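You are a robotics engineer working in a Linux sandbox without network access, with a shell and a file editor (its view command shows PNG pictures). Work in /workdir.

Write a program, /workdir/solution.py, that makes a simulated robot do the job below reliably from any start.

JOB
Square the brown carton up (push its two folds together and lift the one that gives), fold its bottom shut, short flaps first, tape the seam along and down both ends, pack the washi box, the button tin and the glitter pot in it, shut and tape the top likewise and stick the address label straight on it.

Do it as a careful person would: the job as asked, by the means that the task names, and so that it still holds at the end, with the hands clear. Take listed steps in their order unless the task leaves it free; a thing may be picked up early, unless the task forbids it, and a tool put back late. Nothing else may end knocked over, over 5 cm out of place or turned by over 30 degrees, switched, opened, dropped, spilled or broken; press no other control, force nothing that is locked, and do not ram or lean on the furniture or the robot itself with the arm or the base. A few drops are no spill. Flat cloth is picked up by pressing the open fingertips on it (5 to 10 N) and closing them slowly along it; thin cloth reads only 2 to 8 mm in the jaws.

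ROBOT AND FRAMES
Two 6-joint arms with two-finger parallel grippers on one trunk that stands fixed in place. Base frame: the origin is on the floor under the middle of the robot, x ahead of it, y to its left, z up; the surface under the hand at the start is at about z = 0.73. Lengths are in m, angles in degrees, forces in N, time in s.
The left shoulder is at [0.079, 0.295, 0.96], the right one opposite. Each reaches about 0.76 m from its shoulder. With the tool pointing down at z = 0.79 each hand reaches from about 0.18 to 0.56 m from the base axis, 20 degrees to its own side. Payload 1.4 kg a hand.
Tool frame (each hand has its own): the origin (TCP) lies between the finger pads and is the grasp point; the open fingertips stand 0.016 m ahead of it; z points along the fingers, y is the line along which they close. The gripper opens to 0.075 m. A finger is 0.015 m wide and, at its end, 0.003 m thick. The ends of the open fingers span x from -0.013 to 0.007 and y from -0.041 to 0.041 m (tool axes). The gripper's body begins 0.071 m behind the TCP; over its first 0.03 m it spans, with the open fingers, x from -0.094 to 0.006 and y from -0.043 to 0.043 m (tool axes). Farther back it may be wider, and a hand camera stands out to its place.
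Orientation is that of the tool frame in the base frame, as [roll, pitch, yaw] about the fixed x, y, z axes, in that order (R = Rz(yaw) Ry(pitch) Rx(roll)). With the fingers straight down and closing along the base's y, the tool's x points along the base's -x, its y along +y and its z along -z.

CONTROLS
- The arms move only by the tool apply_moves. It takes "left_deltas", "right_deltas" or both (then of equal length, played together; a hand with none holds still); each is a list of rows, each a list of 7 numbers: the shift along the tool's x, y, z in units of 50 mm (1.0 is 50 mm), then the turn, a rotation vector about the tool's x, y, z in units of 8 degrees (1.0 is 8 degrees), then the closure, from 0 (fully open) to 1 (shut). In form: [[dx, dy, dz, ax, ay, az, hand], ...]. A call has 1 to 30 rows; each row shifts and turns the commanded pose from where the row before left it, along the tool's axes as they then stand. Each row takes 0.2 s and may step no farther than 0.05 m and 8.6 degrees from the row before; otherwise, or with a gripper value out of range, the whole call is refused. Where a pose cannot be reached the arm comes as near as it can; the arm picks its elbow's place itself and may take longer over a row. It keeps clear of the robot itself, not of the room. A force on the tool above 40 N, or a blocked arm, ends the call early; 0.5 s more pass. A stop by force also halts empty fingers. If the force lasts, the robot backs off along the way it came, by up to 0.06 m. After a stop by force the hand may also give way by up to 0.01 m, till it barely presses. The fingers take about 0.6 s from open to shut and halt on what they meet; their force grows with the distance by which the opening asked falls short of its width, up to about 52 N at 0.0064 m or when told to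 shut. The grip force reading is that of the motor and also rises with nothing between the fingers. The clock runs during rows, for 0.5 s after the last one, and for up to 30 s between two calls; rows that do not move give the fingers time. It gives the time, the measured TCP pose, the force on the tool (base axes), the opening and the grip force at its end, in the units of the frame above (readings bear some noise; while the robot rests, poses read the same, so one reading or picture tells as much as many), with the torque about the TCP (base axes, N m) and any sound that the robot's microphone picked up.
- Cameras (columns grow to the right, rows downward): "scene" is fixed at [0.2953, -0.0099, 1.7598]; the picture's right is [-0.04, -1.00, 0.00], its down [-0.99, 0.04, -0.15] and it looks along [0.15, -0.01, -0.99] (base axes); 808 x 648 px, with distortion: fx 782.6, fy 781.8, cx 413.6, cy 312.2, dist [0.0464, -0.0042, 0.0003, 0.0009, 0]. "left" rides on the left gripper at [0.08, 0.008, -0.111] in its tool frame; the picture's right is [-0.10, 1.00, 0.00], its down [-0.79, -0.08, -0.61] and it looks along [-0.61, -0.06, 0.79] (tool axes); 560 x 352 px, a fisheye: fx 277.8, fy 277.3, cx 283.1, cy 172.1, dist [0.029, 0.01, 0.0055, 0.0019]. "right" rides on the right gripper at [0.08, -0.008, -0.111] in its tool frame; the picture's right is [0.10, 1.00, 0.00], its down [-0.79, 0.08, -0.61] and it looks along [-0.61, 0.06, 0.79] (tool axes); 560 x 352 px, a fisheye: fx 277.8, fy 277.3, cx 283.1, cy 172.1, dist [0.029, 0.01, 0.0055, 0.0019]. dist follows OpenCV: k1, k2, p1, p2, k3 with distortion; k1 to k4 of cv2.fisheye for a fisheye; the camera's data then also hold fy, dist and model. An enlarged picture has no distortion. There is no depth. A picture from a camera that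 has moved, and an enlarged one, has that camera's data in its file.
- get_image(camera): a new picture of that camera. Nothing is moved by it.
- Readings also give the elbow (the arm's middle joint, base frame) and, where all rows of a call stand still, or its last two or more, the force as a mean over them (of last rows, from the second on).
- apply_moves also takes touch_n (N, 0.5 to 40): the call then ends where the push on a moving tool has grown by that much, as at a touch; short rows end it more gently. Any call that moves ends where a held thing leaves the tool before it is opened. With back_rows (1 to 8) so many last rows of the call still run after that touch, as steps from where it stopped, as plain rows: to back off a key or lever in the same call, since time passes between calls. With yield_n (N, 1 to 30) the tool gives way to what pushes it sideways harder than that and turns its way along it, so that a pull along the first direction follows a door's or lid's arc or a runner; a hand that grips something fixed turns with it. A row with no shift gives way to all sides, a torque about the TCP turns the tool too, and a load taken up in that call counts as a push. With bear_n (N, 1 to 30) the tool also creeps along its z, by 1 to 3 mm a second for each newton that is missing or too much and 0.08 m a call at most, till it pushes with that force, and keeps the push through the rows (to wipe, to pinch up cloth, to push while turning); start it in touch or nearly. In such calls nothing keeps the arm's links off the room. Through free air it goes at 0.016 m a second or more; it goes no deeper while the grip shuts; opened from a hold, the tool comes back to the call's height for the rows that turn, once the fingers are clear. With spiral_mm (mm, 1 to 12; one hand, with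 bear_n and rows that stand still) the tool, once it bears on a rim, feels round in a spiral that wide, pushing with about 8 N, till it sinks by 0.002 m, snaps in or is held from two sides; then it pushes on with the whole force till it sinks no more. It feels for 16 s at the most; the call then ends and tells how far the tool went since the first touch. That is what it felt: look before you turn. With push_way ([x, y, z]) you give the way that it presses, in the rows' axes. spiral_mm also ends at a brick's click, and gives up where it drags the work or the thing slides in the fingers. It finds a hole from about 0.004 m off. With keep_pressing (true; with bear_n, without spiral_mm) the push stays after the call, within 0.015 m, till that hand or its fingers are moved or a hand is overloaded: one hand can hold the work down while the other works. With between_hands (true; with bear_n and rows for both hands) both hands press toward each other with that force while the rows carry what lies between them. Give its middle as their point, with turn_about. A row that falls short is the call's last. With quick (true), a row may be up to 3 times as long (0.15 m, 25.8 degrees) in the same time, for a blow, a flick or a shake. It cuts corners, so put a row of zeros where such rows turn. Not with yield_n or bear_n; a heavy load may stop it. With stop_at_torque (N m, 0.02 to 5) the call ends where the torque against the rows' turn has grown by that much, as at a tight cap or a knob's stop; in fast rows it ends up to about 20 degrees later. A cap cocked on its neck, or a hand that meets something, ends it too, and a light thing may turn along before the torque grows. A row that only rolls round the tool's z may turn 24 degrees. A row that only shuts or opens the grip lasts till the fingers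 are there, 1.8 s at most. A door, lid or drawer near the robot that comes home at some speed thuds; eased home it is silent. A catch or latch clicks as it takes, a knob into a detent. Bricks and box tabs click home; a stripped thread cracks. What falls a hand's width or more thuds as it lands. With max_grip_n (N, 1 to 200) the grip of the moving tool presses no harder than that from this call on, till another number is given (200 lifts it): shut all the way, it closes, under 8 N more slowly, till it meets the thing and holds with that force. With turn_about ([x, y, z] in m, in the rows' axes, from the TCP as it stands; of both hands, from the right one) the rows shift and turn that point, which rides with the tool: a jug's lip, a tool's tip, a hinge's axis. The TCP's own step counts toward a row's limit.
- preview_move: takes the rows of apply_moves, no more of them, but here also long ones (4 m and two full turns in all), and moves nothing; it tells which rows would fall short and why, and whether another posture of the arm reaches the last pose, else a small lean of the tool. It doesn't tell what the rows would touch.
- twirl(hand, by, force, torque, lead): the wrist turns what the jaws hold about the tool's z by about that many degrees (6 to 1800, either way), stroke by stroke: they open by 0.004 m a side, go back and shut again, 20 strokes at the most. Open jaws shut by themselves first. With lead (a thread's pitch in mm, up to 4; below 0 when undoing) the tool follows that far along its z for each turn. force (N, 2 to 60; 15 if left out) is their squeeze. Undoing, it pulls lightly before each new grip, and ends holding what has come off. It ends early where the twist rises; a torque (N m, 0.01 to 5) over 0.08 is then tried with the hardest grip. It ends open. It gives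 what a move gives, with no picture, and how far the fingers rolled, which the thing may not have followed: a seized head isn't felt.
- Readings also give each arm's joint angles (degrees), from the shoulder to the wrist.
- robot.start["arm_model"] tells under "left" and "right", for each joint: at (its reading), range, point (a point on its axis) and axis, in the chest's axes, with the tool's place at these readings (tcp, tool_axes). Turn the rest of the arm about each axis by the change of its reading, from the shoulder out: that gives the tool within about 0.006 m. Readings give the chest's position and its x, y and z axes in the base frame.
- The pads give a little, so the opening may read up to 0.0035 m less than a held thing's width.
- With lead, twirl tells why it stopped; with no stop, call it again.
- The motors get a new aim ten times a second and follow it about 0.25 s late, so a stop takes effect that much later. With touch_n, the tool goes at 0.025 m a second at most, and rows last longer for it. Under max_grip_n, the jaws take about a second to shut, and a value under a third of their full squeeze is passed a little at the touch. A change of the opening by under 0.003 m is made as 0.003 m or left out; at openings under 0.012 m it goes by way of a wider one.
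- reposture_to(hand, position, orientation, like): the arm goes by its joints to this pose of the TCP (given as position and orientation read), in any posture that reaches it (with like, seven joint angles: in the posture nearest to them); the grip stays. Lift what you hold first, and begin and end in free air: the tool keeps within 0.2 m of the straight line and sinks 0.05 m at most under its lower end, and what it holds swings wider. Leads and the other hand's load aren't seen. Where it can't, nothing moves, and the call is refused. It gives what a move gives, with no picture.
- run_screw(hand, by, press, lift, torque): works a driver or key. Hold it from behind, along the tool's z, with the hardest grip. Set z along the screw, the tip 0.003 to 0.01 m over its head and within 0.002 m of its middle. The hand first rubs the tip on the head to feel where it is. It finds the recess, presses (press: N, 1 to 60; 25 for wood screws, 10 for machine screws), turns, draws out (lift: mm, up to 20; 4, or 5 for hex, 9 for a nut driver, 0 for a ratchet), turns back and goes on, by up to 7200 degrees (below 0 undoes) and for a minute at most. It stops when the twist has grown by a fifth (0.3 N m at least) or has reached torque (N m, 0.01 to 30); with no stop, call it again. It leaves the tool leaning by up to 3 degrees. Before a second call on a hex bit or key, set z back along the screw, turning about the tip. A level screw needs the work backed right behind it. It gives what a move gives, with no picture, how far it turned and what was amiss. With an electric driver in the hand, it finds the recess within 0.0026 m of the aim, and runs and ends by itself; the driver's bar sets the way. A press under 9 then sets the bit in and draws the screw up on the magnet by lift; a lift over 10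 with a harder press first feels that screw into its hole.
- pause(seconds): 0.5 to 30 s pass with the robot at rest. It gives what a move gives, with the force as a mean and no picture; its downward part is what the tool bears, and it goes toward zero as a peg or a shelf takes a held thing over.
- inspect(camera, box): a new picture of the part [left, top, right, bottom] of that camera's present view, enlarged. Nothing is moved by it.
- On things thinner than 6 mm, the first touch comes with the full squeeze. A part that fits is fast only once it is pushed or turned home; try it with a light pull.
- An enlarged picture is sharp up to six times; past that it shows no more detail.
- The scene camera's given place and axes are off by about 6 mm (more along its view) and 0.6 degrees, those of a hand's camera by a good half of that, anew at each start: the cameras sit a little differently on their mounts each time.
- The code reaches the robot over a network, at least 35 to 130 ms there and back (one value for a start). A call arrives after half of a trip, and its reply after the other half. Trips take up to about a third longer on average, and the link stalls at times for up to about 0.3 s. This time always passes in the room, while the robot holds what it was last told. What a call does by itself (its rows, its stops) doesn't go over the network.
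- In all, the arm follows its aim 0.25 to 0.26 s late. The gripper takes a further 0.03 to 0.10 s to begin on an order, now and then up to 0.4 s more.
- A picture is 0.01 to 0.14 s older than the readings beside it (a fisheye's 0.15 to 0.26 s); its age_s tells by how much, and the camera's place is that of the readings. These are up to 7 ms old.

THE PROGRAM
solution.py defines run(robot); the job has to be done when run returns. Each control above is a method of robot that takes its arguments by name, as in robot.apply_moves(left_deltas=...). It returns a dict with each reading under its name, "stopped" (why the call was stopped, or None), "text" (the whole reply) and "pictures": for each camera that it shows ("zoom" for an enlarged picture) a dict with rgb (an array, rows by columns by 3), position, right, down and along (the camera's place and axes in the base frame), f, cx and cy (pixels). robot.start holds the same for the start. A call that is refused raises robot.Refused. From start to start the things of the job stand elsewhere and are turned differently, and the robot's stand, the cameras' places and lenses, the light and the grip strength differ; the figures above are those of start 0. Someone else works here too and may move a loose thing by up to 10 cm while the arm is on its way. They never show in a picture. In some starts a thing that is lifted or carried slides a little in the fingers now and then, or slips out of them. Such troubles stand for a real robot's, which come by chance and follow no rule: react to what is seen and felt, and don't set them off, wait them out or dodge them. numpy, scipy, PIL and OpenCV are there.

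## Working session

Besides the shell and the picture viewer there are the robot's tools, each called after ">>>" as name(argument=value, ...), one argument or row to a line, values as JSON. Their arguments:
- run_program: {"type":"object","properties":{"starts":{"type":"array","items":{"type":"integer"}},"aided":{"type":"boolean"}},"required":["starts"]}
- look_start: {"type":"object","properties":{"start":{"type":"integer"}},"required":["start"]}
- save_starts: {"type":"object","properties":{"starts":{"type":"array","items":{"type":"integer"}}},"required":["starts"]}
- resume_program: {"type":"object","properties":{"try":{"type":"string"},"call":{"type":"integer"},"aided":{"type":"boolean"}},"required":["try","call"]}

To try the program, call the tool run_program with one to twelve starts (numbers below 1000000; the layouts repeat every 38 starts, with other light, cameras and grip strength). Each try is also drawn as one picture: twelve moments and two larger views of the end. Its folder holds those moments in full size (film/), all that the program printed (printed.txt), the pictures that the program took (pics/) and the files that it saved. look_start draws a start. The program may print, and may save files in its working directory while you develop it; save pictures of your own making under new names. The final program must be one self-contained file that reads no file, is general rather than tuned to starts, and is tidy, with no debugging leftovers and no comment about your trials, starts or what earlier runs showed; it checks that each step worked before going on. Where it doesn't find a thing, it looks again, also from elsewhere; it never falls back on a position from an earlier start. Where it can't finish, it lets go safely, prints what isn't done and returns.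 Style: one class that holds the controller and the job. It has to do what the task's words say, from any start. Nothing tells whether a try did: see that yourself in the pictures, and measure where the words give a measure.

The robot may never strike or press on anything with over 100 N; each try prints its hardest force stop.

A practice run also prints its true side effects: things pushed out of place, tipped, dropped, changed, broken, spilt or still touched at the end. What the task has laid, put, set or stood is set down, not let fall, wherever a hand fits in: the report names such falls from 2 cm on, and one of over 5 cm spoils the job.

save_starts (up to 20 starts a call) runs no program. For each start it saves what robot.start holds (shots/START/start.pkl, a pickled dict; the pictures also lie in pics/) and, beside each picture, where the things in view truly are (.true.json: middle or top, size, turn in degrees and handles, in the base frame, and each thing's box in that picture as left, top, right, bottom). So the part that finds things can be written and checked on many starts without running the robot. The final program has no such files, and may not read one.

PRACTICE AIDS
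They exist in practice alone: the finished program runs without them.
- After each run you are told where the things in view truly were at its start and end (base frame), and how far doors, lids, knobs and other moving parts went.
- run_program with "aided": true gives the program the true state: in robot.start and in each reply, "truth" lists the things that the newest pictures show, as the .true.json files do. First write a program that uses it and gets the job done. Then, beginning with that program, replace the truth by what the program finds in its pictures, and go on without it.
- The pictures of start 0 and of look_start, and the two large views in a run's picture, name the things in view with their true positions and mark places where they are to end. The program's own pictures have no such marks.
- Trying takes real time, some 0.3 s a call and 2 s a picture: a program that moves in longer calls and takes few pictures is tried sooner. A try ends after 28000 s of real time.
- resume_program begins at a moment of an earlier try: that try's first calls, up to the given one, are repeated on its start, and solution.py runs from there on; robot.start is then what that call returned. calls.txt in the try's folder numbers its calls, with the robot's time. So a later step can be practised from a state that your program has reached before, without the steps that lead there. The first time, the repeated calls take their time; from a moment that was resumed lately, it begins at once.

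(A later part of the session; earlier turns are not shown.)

```bash
cd /workdir; ls; ls src dev runs | head -120; cat src/10_geo.py src/20_ctl.py
```

```text
__pycache__
dev
pics
runs
shots
solution.py
src
start0
tmp
dev:
aik.py
cam.py
dry.py
dry2.py
geo.py
kin.py
lay.py
lg
lib0.py
lib1.py
mk.sh
mk2.sh
mont.py
wrap.py

runs:
003_start30
004_start30
005_start2
006_start33
007_start33
008_start33
009_start33
010_start15
011_start26
012_start26
013_start26
014_start26
015_start22
016_start22
017_start22
018_start22
019_start22
020_start22
021_start22
022_start22
023_start22
024_start22
025_start22
026_start22
027_start22
028_start22
029_start22
030_start22
031_start22
032_start22
033_start22
034_start22
035_start22
036_start22
037_start22
038_start22
039_start22
040_start22
041_start22
042_start22
043_start22
044_start22
045_start22
046_start22
047_start22

src:
10_geo.py
20_ctl.py
40_carton.py
"""Squares up, closes, packs, tapes and labels a carton with two arms."""
import cv2
import numpy as np
from scipy import ndimage, optimize
from scipy.spatial.transform import Rotation

X, Y, Z = np.eye(3)
DOWN = np.diag([-1.0, 1.0, -1.0])
HANDS = ('left', 'right')
SIDE = {'left': 1, 'right': -1}
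OPEN, SHUT = 0.0, 1.0
JOINT_RANGE = np.array([[-148, 173], [-88, 118], [2, 175], [-88, 88], [2, 178], [-118, 118]])
STIFFNESS = np.array([300, 300, 300, 25, 14, 12])
FINGERTIP = 0.016

TABLE = 0.73
HALF_LENGTH, HALF_WIDTH, WALL, FLAP, CARD = 0.1134, 0.0833, 0.096, 0.08, 0.0035
ROLLER, ROLLER_RADIUS, GUN_GRIP = np.array([0.231, -0.034, 0.0]), 0.012, 0.035


def unit(vector):
    return np.asarray(vector, float) / np.linalg.norm(vector)


def sin(degrees):
    return np.sin(np.radians(degrees))


def cos(degrees):
    return np.cos(np.radians(degrees))


def wrap(degrees, period=360):
    return (degrees + period / 2) % period - period / 2


def turn(axis, degrees):
    x, y, z = unit(axis)
    cross = np.array([[0, -z, y], [z, 0, -x], [-y, x, 0]])
    return np.eye(3) + sin(degrees) * cross + (1 - cos(degrees)) * cross @ cross


def turn_vector(axes):
    return Rotation.from_matrix(axes).as_rotvec(degrees=True)


def axes_from(z, x):
    z = unit(z)
    x = unit(x - z * (x @ z))
    return np.column_stack([x, np.cross(z, x), z])


def tip(point, axes):
    """The tool pose that puts the fingertips at a point."""
    return np.asarray(point, float) - FINGERTIP * axes[:, 2], axes


def leaning(hand, sideways, forward, yaw=0):
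    """Tool axes with the fingers down, tilted toward the other hand and away from the robot."""
    return turn(Z, yaw) @ turn(X, -SIDE[hand] * sideways) @ turn(Y, -forward) @ DOWN


def joints(hand, position, axes):
    """Joint angles for a tool pose, and the arm's stretch (over 1: out of reach)."""
    mirror = -SIDE[hand]
    wrist = position - axes @ [0.044, 0, 0.1664] - [0.06, -0.3 * mirror, 0.96]
    heading = np.degrees(np.arctan2(wrist[1], wrist[0]))
    local = turn(Z, -heading) @ axes
    pitch, yaw = np.arctan2(-local[2, 2], local[0, 2]), np.arcsin(np.clip(local[1, 2], -1, 1))
    out = np.hypot(*wrist[:2]) - 0.02 - 0.074 * np.cos(pitch)
    up = wrist[2] + 0.074 * np.sin(pitch)
    upper, fore, span = 0.264, 0.25224, np.hypot(out, up)
    shoulder = np.arctan2(out, up) - np.arccos(np.clip((upper**2 + span**2 - fore**2) / (2 * upper * span), -1, 1))
    elbow = np.pi + 0.24018 - np.arccos(np.clip((upper**2 + fore**2 - span**2) / (2 * upper * fore), -1, 1))
    back = np.array([np.sin(pitch), 0, np.cos(pitch)]) @ local
    roll = np.arctan2(back[1], -back[0])
    rest = np.degrees([shoulder, elbow, pitch - shoulder - elbow + np.pi / 2, np.pi / 2 - mirror * yaw, mirror * roll])
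    return np.r_[mirror * heading, rest], span / (upper + fore)


def tool_pose(hand, angles):
    """The tool pose for joint angles."""
    mirror = -SIDE[hand]
    heading, shoulder, elbow, bend, yaw, roll = angles
    forearm = shoulder + elbow - 13.761
    arm = turn(Z, mirror * heading)
    link = arm @ turn(Y, shoulder + elbow + bend - 90)
    axes = link @ turn(Z, mirror * (90 - yaw)) @ axes_from(X, -Z) @ turn(Z, mirror * roll)
    wrist = arm @ (0.02 * X + 0.264 * turn(Y, shoulder) @ Z + 0.25224 * turn(Y, forearm) @ Z) + 0.074 * link @ X
    return wrist + [0.06, -0.3 * mirror, 0.96] + axes @ [0.044, 0, 0.1664], axes


def margin(hand, position, axes):
    """How far a pose lies inside the arm's reach, in about degrees."""
    angles, stretch = joints(hand, position, axes)
    return min((angles - JOINT_RANGE[:, 0]).min(), (JOINT_RANGE[:, 1] - angles).min(), (1 - stretch) * 500)


NUDGES = [turn(axis, by) for axis in (X, Y, Z, X + Y, X - Y, X + Z, X - Z, Y + Z, Y - Z) for by in (2, -2)]


def eased(hand, position, axes, pivot):
    """The pose, tilted about a point of the tool as far as is needed to reach it."""
    point = position + axes @ pivot
    for _ in range(30):
        if margin(hand, point - axes @ pivot, axes) >= 2:
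            break
        axes = max((nudge @ axes for nudge in NUDGES), key=lambda a: margin(hand, point - a @ pivot, a))
    return point - axes @ pivot, axes


def pushing(hand, position, axes, pivot, force):
    """The aim at which the soft arm, held up at this pose, pushes with a force at a point of the tool."""
    if not np.any(force):
        return position, axes
    angles = joints(hand, position, axes)[0]
    points = [p + a @ pivot for p, a in (tool_pose(hand, angles + step) for step in np.vstack([np.zeros(6), np.eye(6)]))]
    torque = np.degrees(points[1:] - points[0]) @ force
    return tool_pose(hand, np.clip(angles + np.degrees(torque / STIFFNESS), *(JOINT_RANGE + [1, -1]).T))


class Packer:
    """Drives both arms through the job. A step that cannot be finished raises RuntimeError."""

    def __init__(self, robot):
        self.robot = robot
        self.now = robot.start
        self.aim = {hand: self.pose(hand) for hand in HANDS}
        self.closure = {hand: OPEN for hand in HANDS}
        self.goal = dict(self.aim)
        self.sag = {hand: (np.zeros(3), np.eye(3)) for hand in HANDS}
        self.push = {hand: np.zeros(3) for hand in HANDS}
        self.pivot = {hand: FINGERTIP * Z for hand in HANDS}

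    # Moving

    def pose(self, hand):
        axes = Rotation.from_euler('xyz', self.now[hand + '_orientation'], degrees=True).as_matrix()
        return np.array(self.now[hand + '_position'], float), axes

    def tip_of(self, hand):
        position, axes = self.pose(hand)
        return position + axes @ self.pivot[hand]

    def play(self, poses, **limits):
        """Sends the poses as rows. Returns False where the robot stopped on the way."""
        count = max(map(len, poses.values()))
        for first in range(0, count, 30):
            deltas = {}
            for hand, way in poses.items():
                rows = deltas[hand + '_deltas'] = []
                for position, axes in way[first:first + 30]:
                    at, facing = self.aim[hand]
                    rows.append([*(facing.T @ (position - at) / 0.05).tolist(),
                                 *(turn_vector(facing.T @ axes) / 8).tolist(), float(self.closure[hand])])
                    self.aim[hand] = position, axes
            self.now = self.robot.apply_moves(**deltas, **limits)
            if self.now['stopped'] or any(' hand out' in key for key in self.now):
                for hand in poses:
                    self.aim[hand] = self.goal[hand] = self.pose(hand)
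                return False
        return True

    def move(self, step=0.03, degrees=7, limits=None, **ways):
        """Takes each named hand straight through a pose or a list of poses, in step with the other.

        A pose may carry a third item, the force with which the hand pushes from there on."""
        ways = {hand: way if isinstance(way, list) else [way] for hand, way in ways.items()}
        poses = {hand: [self.aim[hand]] for hand in ways}
        for index in range(max(map(len, ways.values()))):
            legs = {}
            for hand, way in ways.items():
                position, axes, *push = way[min(index, len(way) - 1)]
                self.push[hand] = push[0] if push else self.push[hand]
                self.goal[hand] = position, axes = eased(hand, position, axes, self.pivot[hand])
                droop, twist = self.sag[hand]
                position, axes = eased(hand, position + droop, twist @ axes, self.pivot[hand])
                position, axes = pushing(hand, position, axes, self.pivot[hand], self.push[hand])
                at, facing = poses[hand][-1]
                legs[hand] = at, facing, position - at, turn_vector(facing.T @ axes)
            count = max(1, *(int(np.ceil(max(np.linalg.norm(shift) / step, np.linalg.norm(roll) / degrees) - 1e-6))
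                             for _, _, shift, roll in legs.values()))
            for hand, (at, facing, shift, roll) in legs.items():
                poses[hand] += [(at + part * shift, facing @ Rotation.from_rotvec(part * roll, degrees=True).as_matrix())
                                for part in np.arange(1, count + 1) / count]
        return self.play({hand: way[1:] for hand, way in poses.items()}, **(limits or {}))

    def swing(self, **goals):
        """Takes each named hand to a pose by its joints, through free air."""
        ends = {}
        for hand, goal in goals.items():
            self.sag[hand], self.push[hand] = (np.zeros(3), np.eye(3)), np.zeros(3)
            self.goal[hand] = eased(hand, *goal[:2], self.pivot[hand])
            ends[hand] = np.clip(joints(hand, *self.aim[hand])[0], *JOINT_RANGE.T), joints(hand, *self.goal[hand])[0]
        for count in range(1, 200):
            poses = {hand: [self.aim[hand]] + [tool_pose(hand, a + (b - a) * (k + 1) / count) for k in range(count)]
                     for hand, (a, b) in ends.items()}
            if all(np.linalg.norm(p[0] - q[0]) < 0.045 and np.linalg.norm(turn_vector(p[1].T @ q[1])) < 8.3
                   for way in poses.values() for p, q in zip(way, way[1:])):
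                break
        return self.play({hand: way[1:] for hand, way in poses.items()})

    def shift(self, step=0.03, **shifts):
        return self.move(step, **{hand: (self.goal[hand][0] + by, self.goal[hand][1]) for hand, by in shifts.items()})

    def lag(self, hand):
        """How far the working point is off its goal."""
        position, axes = self.goal[hand]
        return self.tip_of(hand) - position - axes @ self.pivot[hand]

    def trim(self, *hands):
        """Measures how far the soft arms hang off their goal in free air, and allows for it from here on."""
        for hand in hands:
            (position, axes), (wanted, facing), (droop, twist) = self.pose(hand), self.goal[hand], self.sag[hand]
            self.sag[hand] = droop + 0.8 * (wanted - position), twist @ Rotation.from_rotvec(
                0.8 * turn_vector(facing @ axes.T), degrees=True).as_matrix()
        return self.move(**{hand: self.goal[hand] for hand in hands})

    def grip(self, force=200, **closures):
        self.closure.update(closures)
        return self.play({hand: [self.aim[hand]] for hand in closures}, max_grip_n=force)
```

```bash
cd /workdir; cat src/40_carton.py; cat dev/wrap.py; cat dev/mk2.sh; cat dev/lg; cat dev/mont.py; cat dev/dry2.py
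```

```text
    # The carton

    def plant(self, hand):
        """Lowers the fingertips in small steps till they lag behind their aim."""
        least = np.inf
        for _ in range(12):
            self.shift(**{hand: -0.004 * Z})
            lag = self.lag(hand)[2]
            if lag - least > 0.004:
                return self.tip_of(hand)[2]
            least = min(least, lag + 0.001)
        raise RuntimeError('the fingertips did not meet the table')

    def catch_fold(self, spot, along):
        """Pushes the right fingertips from a spot against the fold. False where they pass over it."""
        axes = self.goal['right'][1]
        self.move(right=[tip(spot - 0.01 * along + 0.012 * Z, axes), tip(spot - 0.01 * along, axes)])
        for _ in range(2):
            self.shift(right=0.005 * along)
            self.trim('right')
        reach = (self.tip_of('left') - self.tip_of('right')) @ along - 2 * (HALF_LENGTH + HALF_WIDTH) + 0.035
        self.shift(0.005, right=reach * along)
        return self.lag('right') @ along < -0.01

    def raise_fold(self, along):
        """Presses the folds together and lifts the right one. False where the carton stays flat."""
        start = {hand: self.tip_of(hand) * [1, 1, 0] + (self.tip_of(hand) - self.lag(hand)) * Z for hand in HANDS}
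        stages = ((2, 12), (3, 20), (8, 20), (14, 14), (22, 9), (32, 6), (45, 4))
        left = [(*tip(start['left'], self.goal['left'][1]), -0.85 * force * along) for _, force in stages]
        right = [(*tip(start['right'] + 0.16 * ((1 - cos(angle)) * along + (sin(angle) - sin(2)) * Z),
                       self.goal['right'][1]), force * along) for angle, force in stages]
        self.move(0.008, 3, left=left, right=right)
        if np.linalg.norm(self.tip_of('left') - self.tip_of('right')) < np.linalg.norm(start['left'] - start['right']) - 0.02:
            return True
        self.move(0.012, left=(*left[0][:2], 0 * Z), right=[(*pose[:2], 0 * Z) for pose in right[::-2]])
        return False

    def square_up(self, middle, yaw):
        """Opens the flat carton into a tube. middle is that of the long wall on the table."""
        along = turn(Z, yaw) @ Y
        axes = {'left': leaning('left', 8, 0, yaw), 'right': leaning('right', 20, 0, yaw)}
        spot = {'left': middle + 0.126 * along, 'right': middle - 0.287 * along}
        self.closure.update(left=SHUT, right=SHUT)
        self.swing(**{hand: tip(spot[hand] + 0.16 * Z, axes[hand]) for hand in HANDS})
        self.move(**{hand: tip(spot[hand] + 0.025 * Z, axes[hand]) for hand in HANDS})
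        self.trim(*HANDS)
        self.shift(left=-0.014 * Z, right=-0.014 * Z)
        self.plant('left')
        spot['right'][2] = self.plant('right') + 0.011
        for _ in range(7):
            if not self.catch_fold(spot['right'], along):
                spot['right'][2] -= 0.002
            elif self.raise_fold(along):
                break
            else:
                spot['right'][2] += 0.0025
        else:
            raise RuntimeError('the carton did not open')

        def poses(middle, yaw, angle, lean):
            along = turn(Z, yaw) @ Y
            fold = middle - 0.1134 * along + 0.157 * (sin(angle) * Z - cos(angle) * along)
            return (tip(middle + (0.111 - 0.028 * cos(angle)) * along + 0.028 * Z, leaning('left', lean, 10, yaw)),
                    tip(fold + 0.006 * along, leaning('right', 28, 5, yaw)))

        middle = self.tip_of('left') * [1, 1, 0] + TABLE * Z - 0.1134 * along
        self.move(0.01, right=(*poses(middle, yaw, 60, 0)[1], 0 * Z), left=(*self.goal['left'], 0 * Z))
        self.move(left=tip(self.tip_of('left') + 0.032 * Z, leaning('left', 15, 10, yaw)))
        way = [poses(middle + (self.place - middle) * part, yaw * (1 - part), 60 + 25 * part, 15 + 20 * part)
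               for part in (0.25, 0.5, 0.75, 1)]
        self.move(0.012, left=[pair[0] for pair in way], right=[pair[1] for pair in way])
        self.move(left=[tip(self.place + 0.135 * Y + 0.03 * Z, leaning('left', 35, 10)),
                        tip(self.place + 0.2 * Y + 0.24 * Z, leaning('left', 35, 10))])
        self.move(0.012, right=[poses(self.place, 0, angle, 0)[1] for angle in (95, 105, 115, 125, 135)])
        self.move(0.015, right=[poses(self.place, 0, angle, 0)[1] for angle in (120, 105, 90, 75, 60)])
        self.shift(right=0.04 * (Z - Y))

    def clasp(self, axle, yaw, inset, pitch=None):
        """Poses of both hands at the short walls. With a pitch, the right hand can roll the carton."""
        frame = turn(Z, yaw)
        along, right = frame @ Y, leaning('right', 40, 10, yaw)
        if pitch is not None:
            ahead = frame @ turn(Y, pitch) @ X
            right = axes_from(cos(40) * along + sin(40) * ahead, along - ahead)
        reach = (HALF_LENGTH - inset) * along
        return {'left': tip(axle + reach, leaning('left', 40, 10, yaw)), 'right': tip(axle - reach, right)}

    def through(self, stations, step=0.02):
        return self.move(step, **{hand: [station[hand] for station in stations] for hand in HANDS})

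    def roll_over(self, axle, yaw, lift, landing):
        """Takes the carton between the hands and sets it down a quarter turn on, top away from the robot."""
        self.closure.update(left=SHUT, right=0.25)
        self.swing(**self.clasp(axle + 0.12 * Z, yaw, -0.05, 20))
        self.move(**self.clasp(axle, yaw, -0.035, 10))
        self.trim(*HANDS)
        self.move(0.012, **self.clasp(axle, yaw, 0.022, 10))
        top = (axle + landing) / 2 * [1, 1, 0] + (TABLE + lift) * Z
        self.through([self.clasp(axle * [1, 1, 0] + top[2] * Z, yaw, 0.022, 15), self.clasp(top, 0, 0.022, 55),
                      self.clasp(landing * [1, 1, 0] + top[2] * Z, 0, 0.022, 100), self.clasp(landing, 0, 0.022, 100)])
        self.move(0.012, **self.clasp(landing, 0, -0.03, 100))
        self.move(**self.clasp(landing * [1, 1, 0] + 0.95 * Z, 0, -0.05, 80))

# ---------------------------------------------------------------- dev
import pickle, glob, copy
np.set_printoptions(precision=3,suppress=True,linewidth=220)
class Proxy:
    def __init__(s,robot,dev): s._r=robot;s._d=dev;s.start=robot.start;s.Refused=robot.Refused
    def __getattr__(s,k):
        f=getattr(s._r,k)
        def call(**kw):
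            s._d.save();r=f(**kw);s._d.n+=1;s._d.after(k,kw,r);return r
        return call
SKIP={'robot','now','f','sf','n','start'}
class Dev(Packer):
    aided=True
    def __init__(s,robot,run=None,call=0,old=False):
        s.n=call;s.f=open('log.txt','w');s.sf=open('state.pkl','wb');s.truth={};s.watch=True
        for t in robot.start.get('truth',[]): s.truth[t['name']]=t
        Packer.__init__(s,Proxy(robot,s))
        if run:
            f=open(glob.glob(f'/workdir/runs/{run:03d}_*/state.pkl')[0],'rb');now=s.truth
            if old:
                st=pickle.load(f)[call];s.aim=st['cmd'];s.closure=st['g'];s.sag=st['bias'];s.goal=dict(s.aim);s.truth={t['name']:t for t in st['truth']}
            else:
                try:
                    while True:
                        n,d,r=pickle.load(f)
                        if n==call: s.__dict__.update(d);st=r
                except EOFError: pass
            s.truth.update(now if type(robot).__name__!='Fake' else {})
            if type(robot).__name__=='Fake': robot.set(s.aim);s.now=dict(robot.r)
    def save(s):
        pickle.dump((s.n,{k:v for k,v in s.__dict__.items() if k not in SKIP and not k.startswith('_')},{k:v for k,v in s.now.items() if k not in('pictures','text','truth','arm_model')}),s.sf);s.sf.flush()
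    def log(s,*a): print(*a,file=s.f,flush=True)
    def after(s,name,kw,r):
        for t in r.get('truth',[]): s.truth[t['name']]=t
        if name!='apply_moves': return s.log(f'{s.n:3d} {name}',*[v for v in kw.values()])
        import sys
        f=sys._getframe(2)
        while f.f_code.co_name in('play','move','swing','shift','grip','trim'): last=f.f_code.co_name;f=f.f_back
        s.now=r
        for h in HANDS:
            if h+'_deltas' not in kw: continue
            p,R=s.pose(h);t=p+R@s.pivot[h];a=s.goal[h]
            s.log(f"{s.n:3d} {r['clock']:.0f} {f.f_code.co_name[:9]}:{last[:2]} {h[0]}",np.round(t*1000).astype(int),'e',np.round((t-a[0]-a[1]@s.pivot[h])*1000).astype(int),np.round(turn_vector(R@a[1].T)).astype(int),'F',np.round(r[h+'_contact_force']).astype(int),'o',round(r[h+'_opening']*1000),'m',round(margin(h,*s.aim[h])),r['stopped'] or '',*[f'{k[:22]}:{str(v)[:60]}' for k,v in r.items() if k not in('stopped','text','clock','truth','pictures','arm_model') and not k.startswith(('left_','right_','chest')) and 'allow' not in k])
        if s.watch and 'truth' in r: s.angles()
    def angles(s):
        T=s.truth;n=lambda k:round(T.get('brown carton '+k,{}).get('now',-999));t=T.get('brown carton',{})
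        line=' '.join(map(str,['      wall',n('left wall'),'B',[n(k+' bottom flap') for k in('left','right','front','back')],'T',[n(k+' top flap') for k in('left','right','front','back')],T.get('brown carton inside',{}).get('top'),t.get('yaw'),t.get('tilt')])).replace(', ',',')
        if line!=getattr(s,'_line',''): s.log(line);s._line=line
    def pic(s,cam='scene'): return s.robot.get_image(camera=cam)['pictures'][cam]
    def zoom_at(s,p,size,start=22):
        c=pickle.load(open(f'/workdir/shots/{start}/start.pkl','rb'))['pictures']['scene'];d=np.array(p)-c['position'];z=d@c['along'];u=c['cx']+c['f']*(d@c['right'])/z;v=c['cy']+c['f']*(d@c['down'])/z;w=c['f']*size/z/2
        return s.robot.inspect(camera='scene',box=[int(v) for v in(max(0,u-w),max(0,v-w*.8),min(808,u+w),min(648,v+w*.8))])
    def true_box(s):
        T=s.truth;t=T['brown carton inside'];return np.array([*t['top'][:2],TABLE]),wrap(t['yaw']+90,180)
#!/bin/bash
cd /workdir; cat src/[1-8]*.py dev/wrap.py - > solution.py; python3 dev/dry2.py
#!/bin/bash
cd /workdir; d=$(ls -d runs/* | sort -V | tail -1); [ -n "$3" ] && d=$(ls -d runs/$3_*); echo $d; f=$(find $d -name log.txt); sed 's/\[ */[/g; s/  */ /g; s/-999/?/g' $f | cut -c1-${2:-200} | tail -${1:-60}
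import sys,glob,os
from PIL import Image, ImageDraw
# usage: mont.py run pattern [cols] [width]
def last(): return sorted(glob.glob('/workdir/runs/*'),key=lambda p:int(os.path.basename(p).split('_')[0]))[-1]
run=sys.argv[1]
run=last() if run=='L' else glob.glob(f'/workdir/runs/{int(run):03d}_*')[0]
fs=[]
for p in sys.argv[2].split(','): fs+=sorted(glob.glob(f'{run}/{p}'))
cols=int(sys.argv[3]) if len(sys.argv)>3 else 2
w=int(sys.argv[4]) if len(sys.argv)>4 else 700
if len(sys.argv)>5: fs=eval('fs['+sys.argv[5]+']')
ims=[Image.open(f).convert('RGB') for f in fs]
ims=[i.resize((w,int(i.height*w/i.width)),Image.LANCZOS) for i in ims]
rows=[ims[i:i+cols] for i in range(0,len(ims),cols)]
H=sum(max(i.height for i in r) for r in rows)
W=Image.new('RGB',(w*cols,H));y=0;k=0
for r in rows:
    for j,i in enumerate(r):
        W.paste(i,(j*w,y));ImageDraw.Draw(W).text((j*w+3,y+3),os.path.basename(fs[k]),fill=(255,255,0));k+=1
    y+=max(i.height for i in r)
W.save('/workdir/tmp/m.png');print(run,len(fs),W.size)
import sys,pickle,os
import numpy as np
from scipy.spatial.transform import Rotation as Rot
os.chdir('/workdir/tmp');sys.path.insert(0,'/workdir')
import solution as S
class Fake:
    Refused=ValueError
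    def __init__(s):
        s.start=pickle.load(open('/workdir/shots/22/start.pkl','rb'));s.r=dict(s.start);s.n=0;s.c={h:(np.array(s.r[h+'_position']),Rot.from_euler('xyz',s.r[h+'_orientation'],degrees=True).as_matrix()) for h in('left','right')}
        import json;s.start['truth']=json.load(open('/workdir/shots/22/pics/000_scene.true.json'))['things']
    def set(s,aim):
        for h,(p,R) in aim.items(): s.c[h]=p,R;s.r[h+'_position']=list(p+[0,0,max(0,0.731-p[2]-0.016*R[2,2])]);s.r[h+'_orientation']=list(Rot.from_matrix(R).as_euler('xyz',degrees=True))
    def apply_moves(s,**k):
        s.n+=1;n=0
        for h in('left','right'):
            p,R=s.c[h];worst=9
            for row in k.get(h+'_deltas',[]):
                assert np.linalg.norm(row[:3])<=1 and np.linalg.norm(row[3:6])*8<=8.6,row
                p=p+R@np.array(row[:3])*0.05;R=R@Rot.from_rotvec(np.array(row[3:6])*8,degrees=True).as_matrix()
                m=S.margin(h,p,R)
                if m<worst: worst=m;w=(p,S.joints(h,p,R))
            if worst<-0.3: print('UNREACHABLE call',s.n,h,round(worst,1),w[0],np.round(w[1][0]),round(w[1][1],3))
            n=max(n,len(k.get(h+'_deltas',[])));s.set({h:(p,R)})
        s.r['stopped']=None;s.r['clock']+=0.6+0.2*n;return dict(s.r)
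    def get_image(s,camera): return dict(s.r)
    def pause(s,**k): return dict(s.r)
    def inspect(s,**k): return dict(s.r,pictures={'zoom':None})
e0=S.eased
def eased(h,p,R,piv):
    q,Q=e0(h,p,R,piv);k=np.linalg.norm(S.turn_vector(R.T@Q))
    if k>4: print('eased call',f.n+1,h,round(k),np.round(S.joints(h,p,R)[0]),round(S.joints(h,p,R)[1],3))
    return q,Q
S.eased=eased
for k in('catch_fold','raise_fold'):
    if hasattr(S.Packer,k): setattr(S.Packer,k,(lambda g:lambda *a:g(*a) or True)(getattr(S.Packer,k)))
f=Fake();S.run(f);print('dry ok',f.n,'calls',round(f.r['clock']),'s')
```

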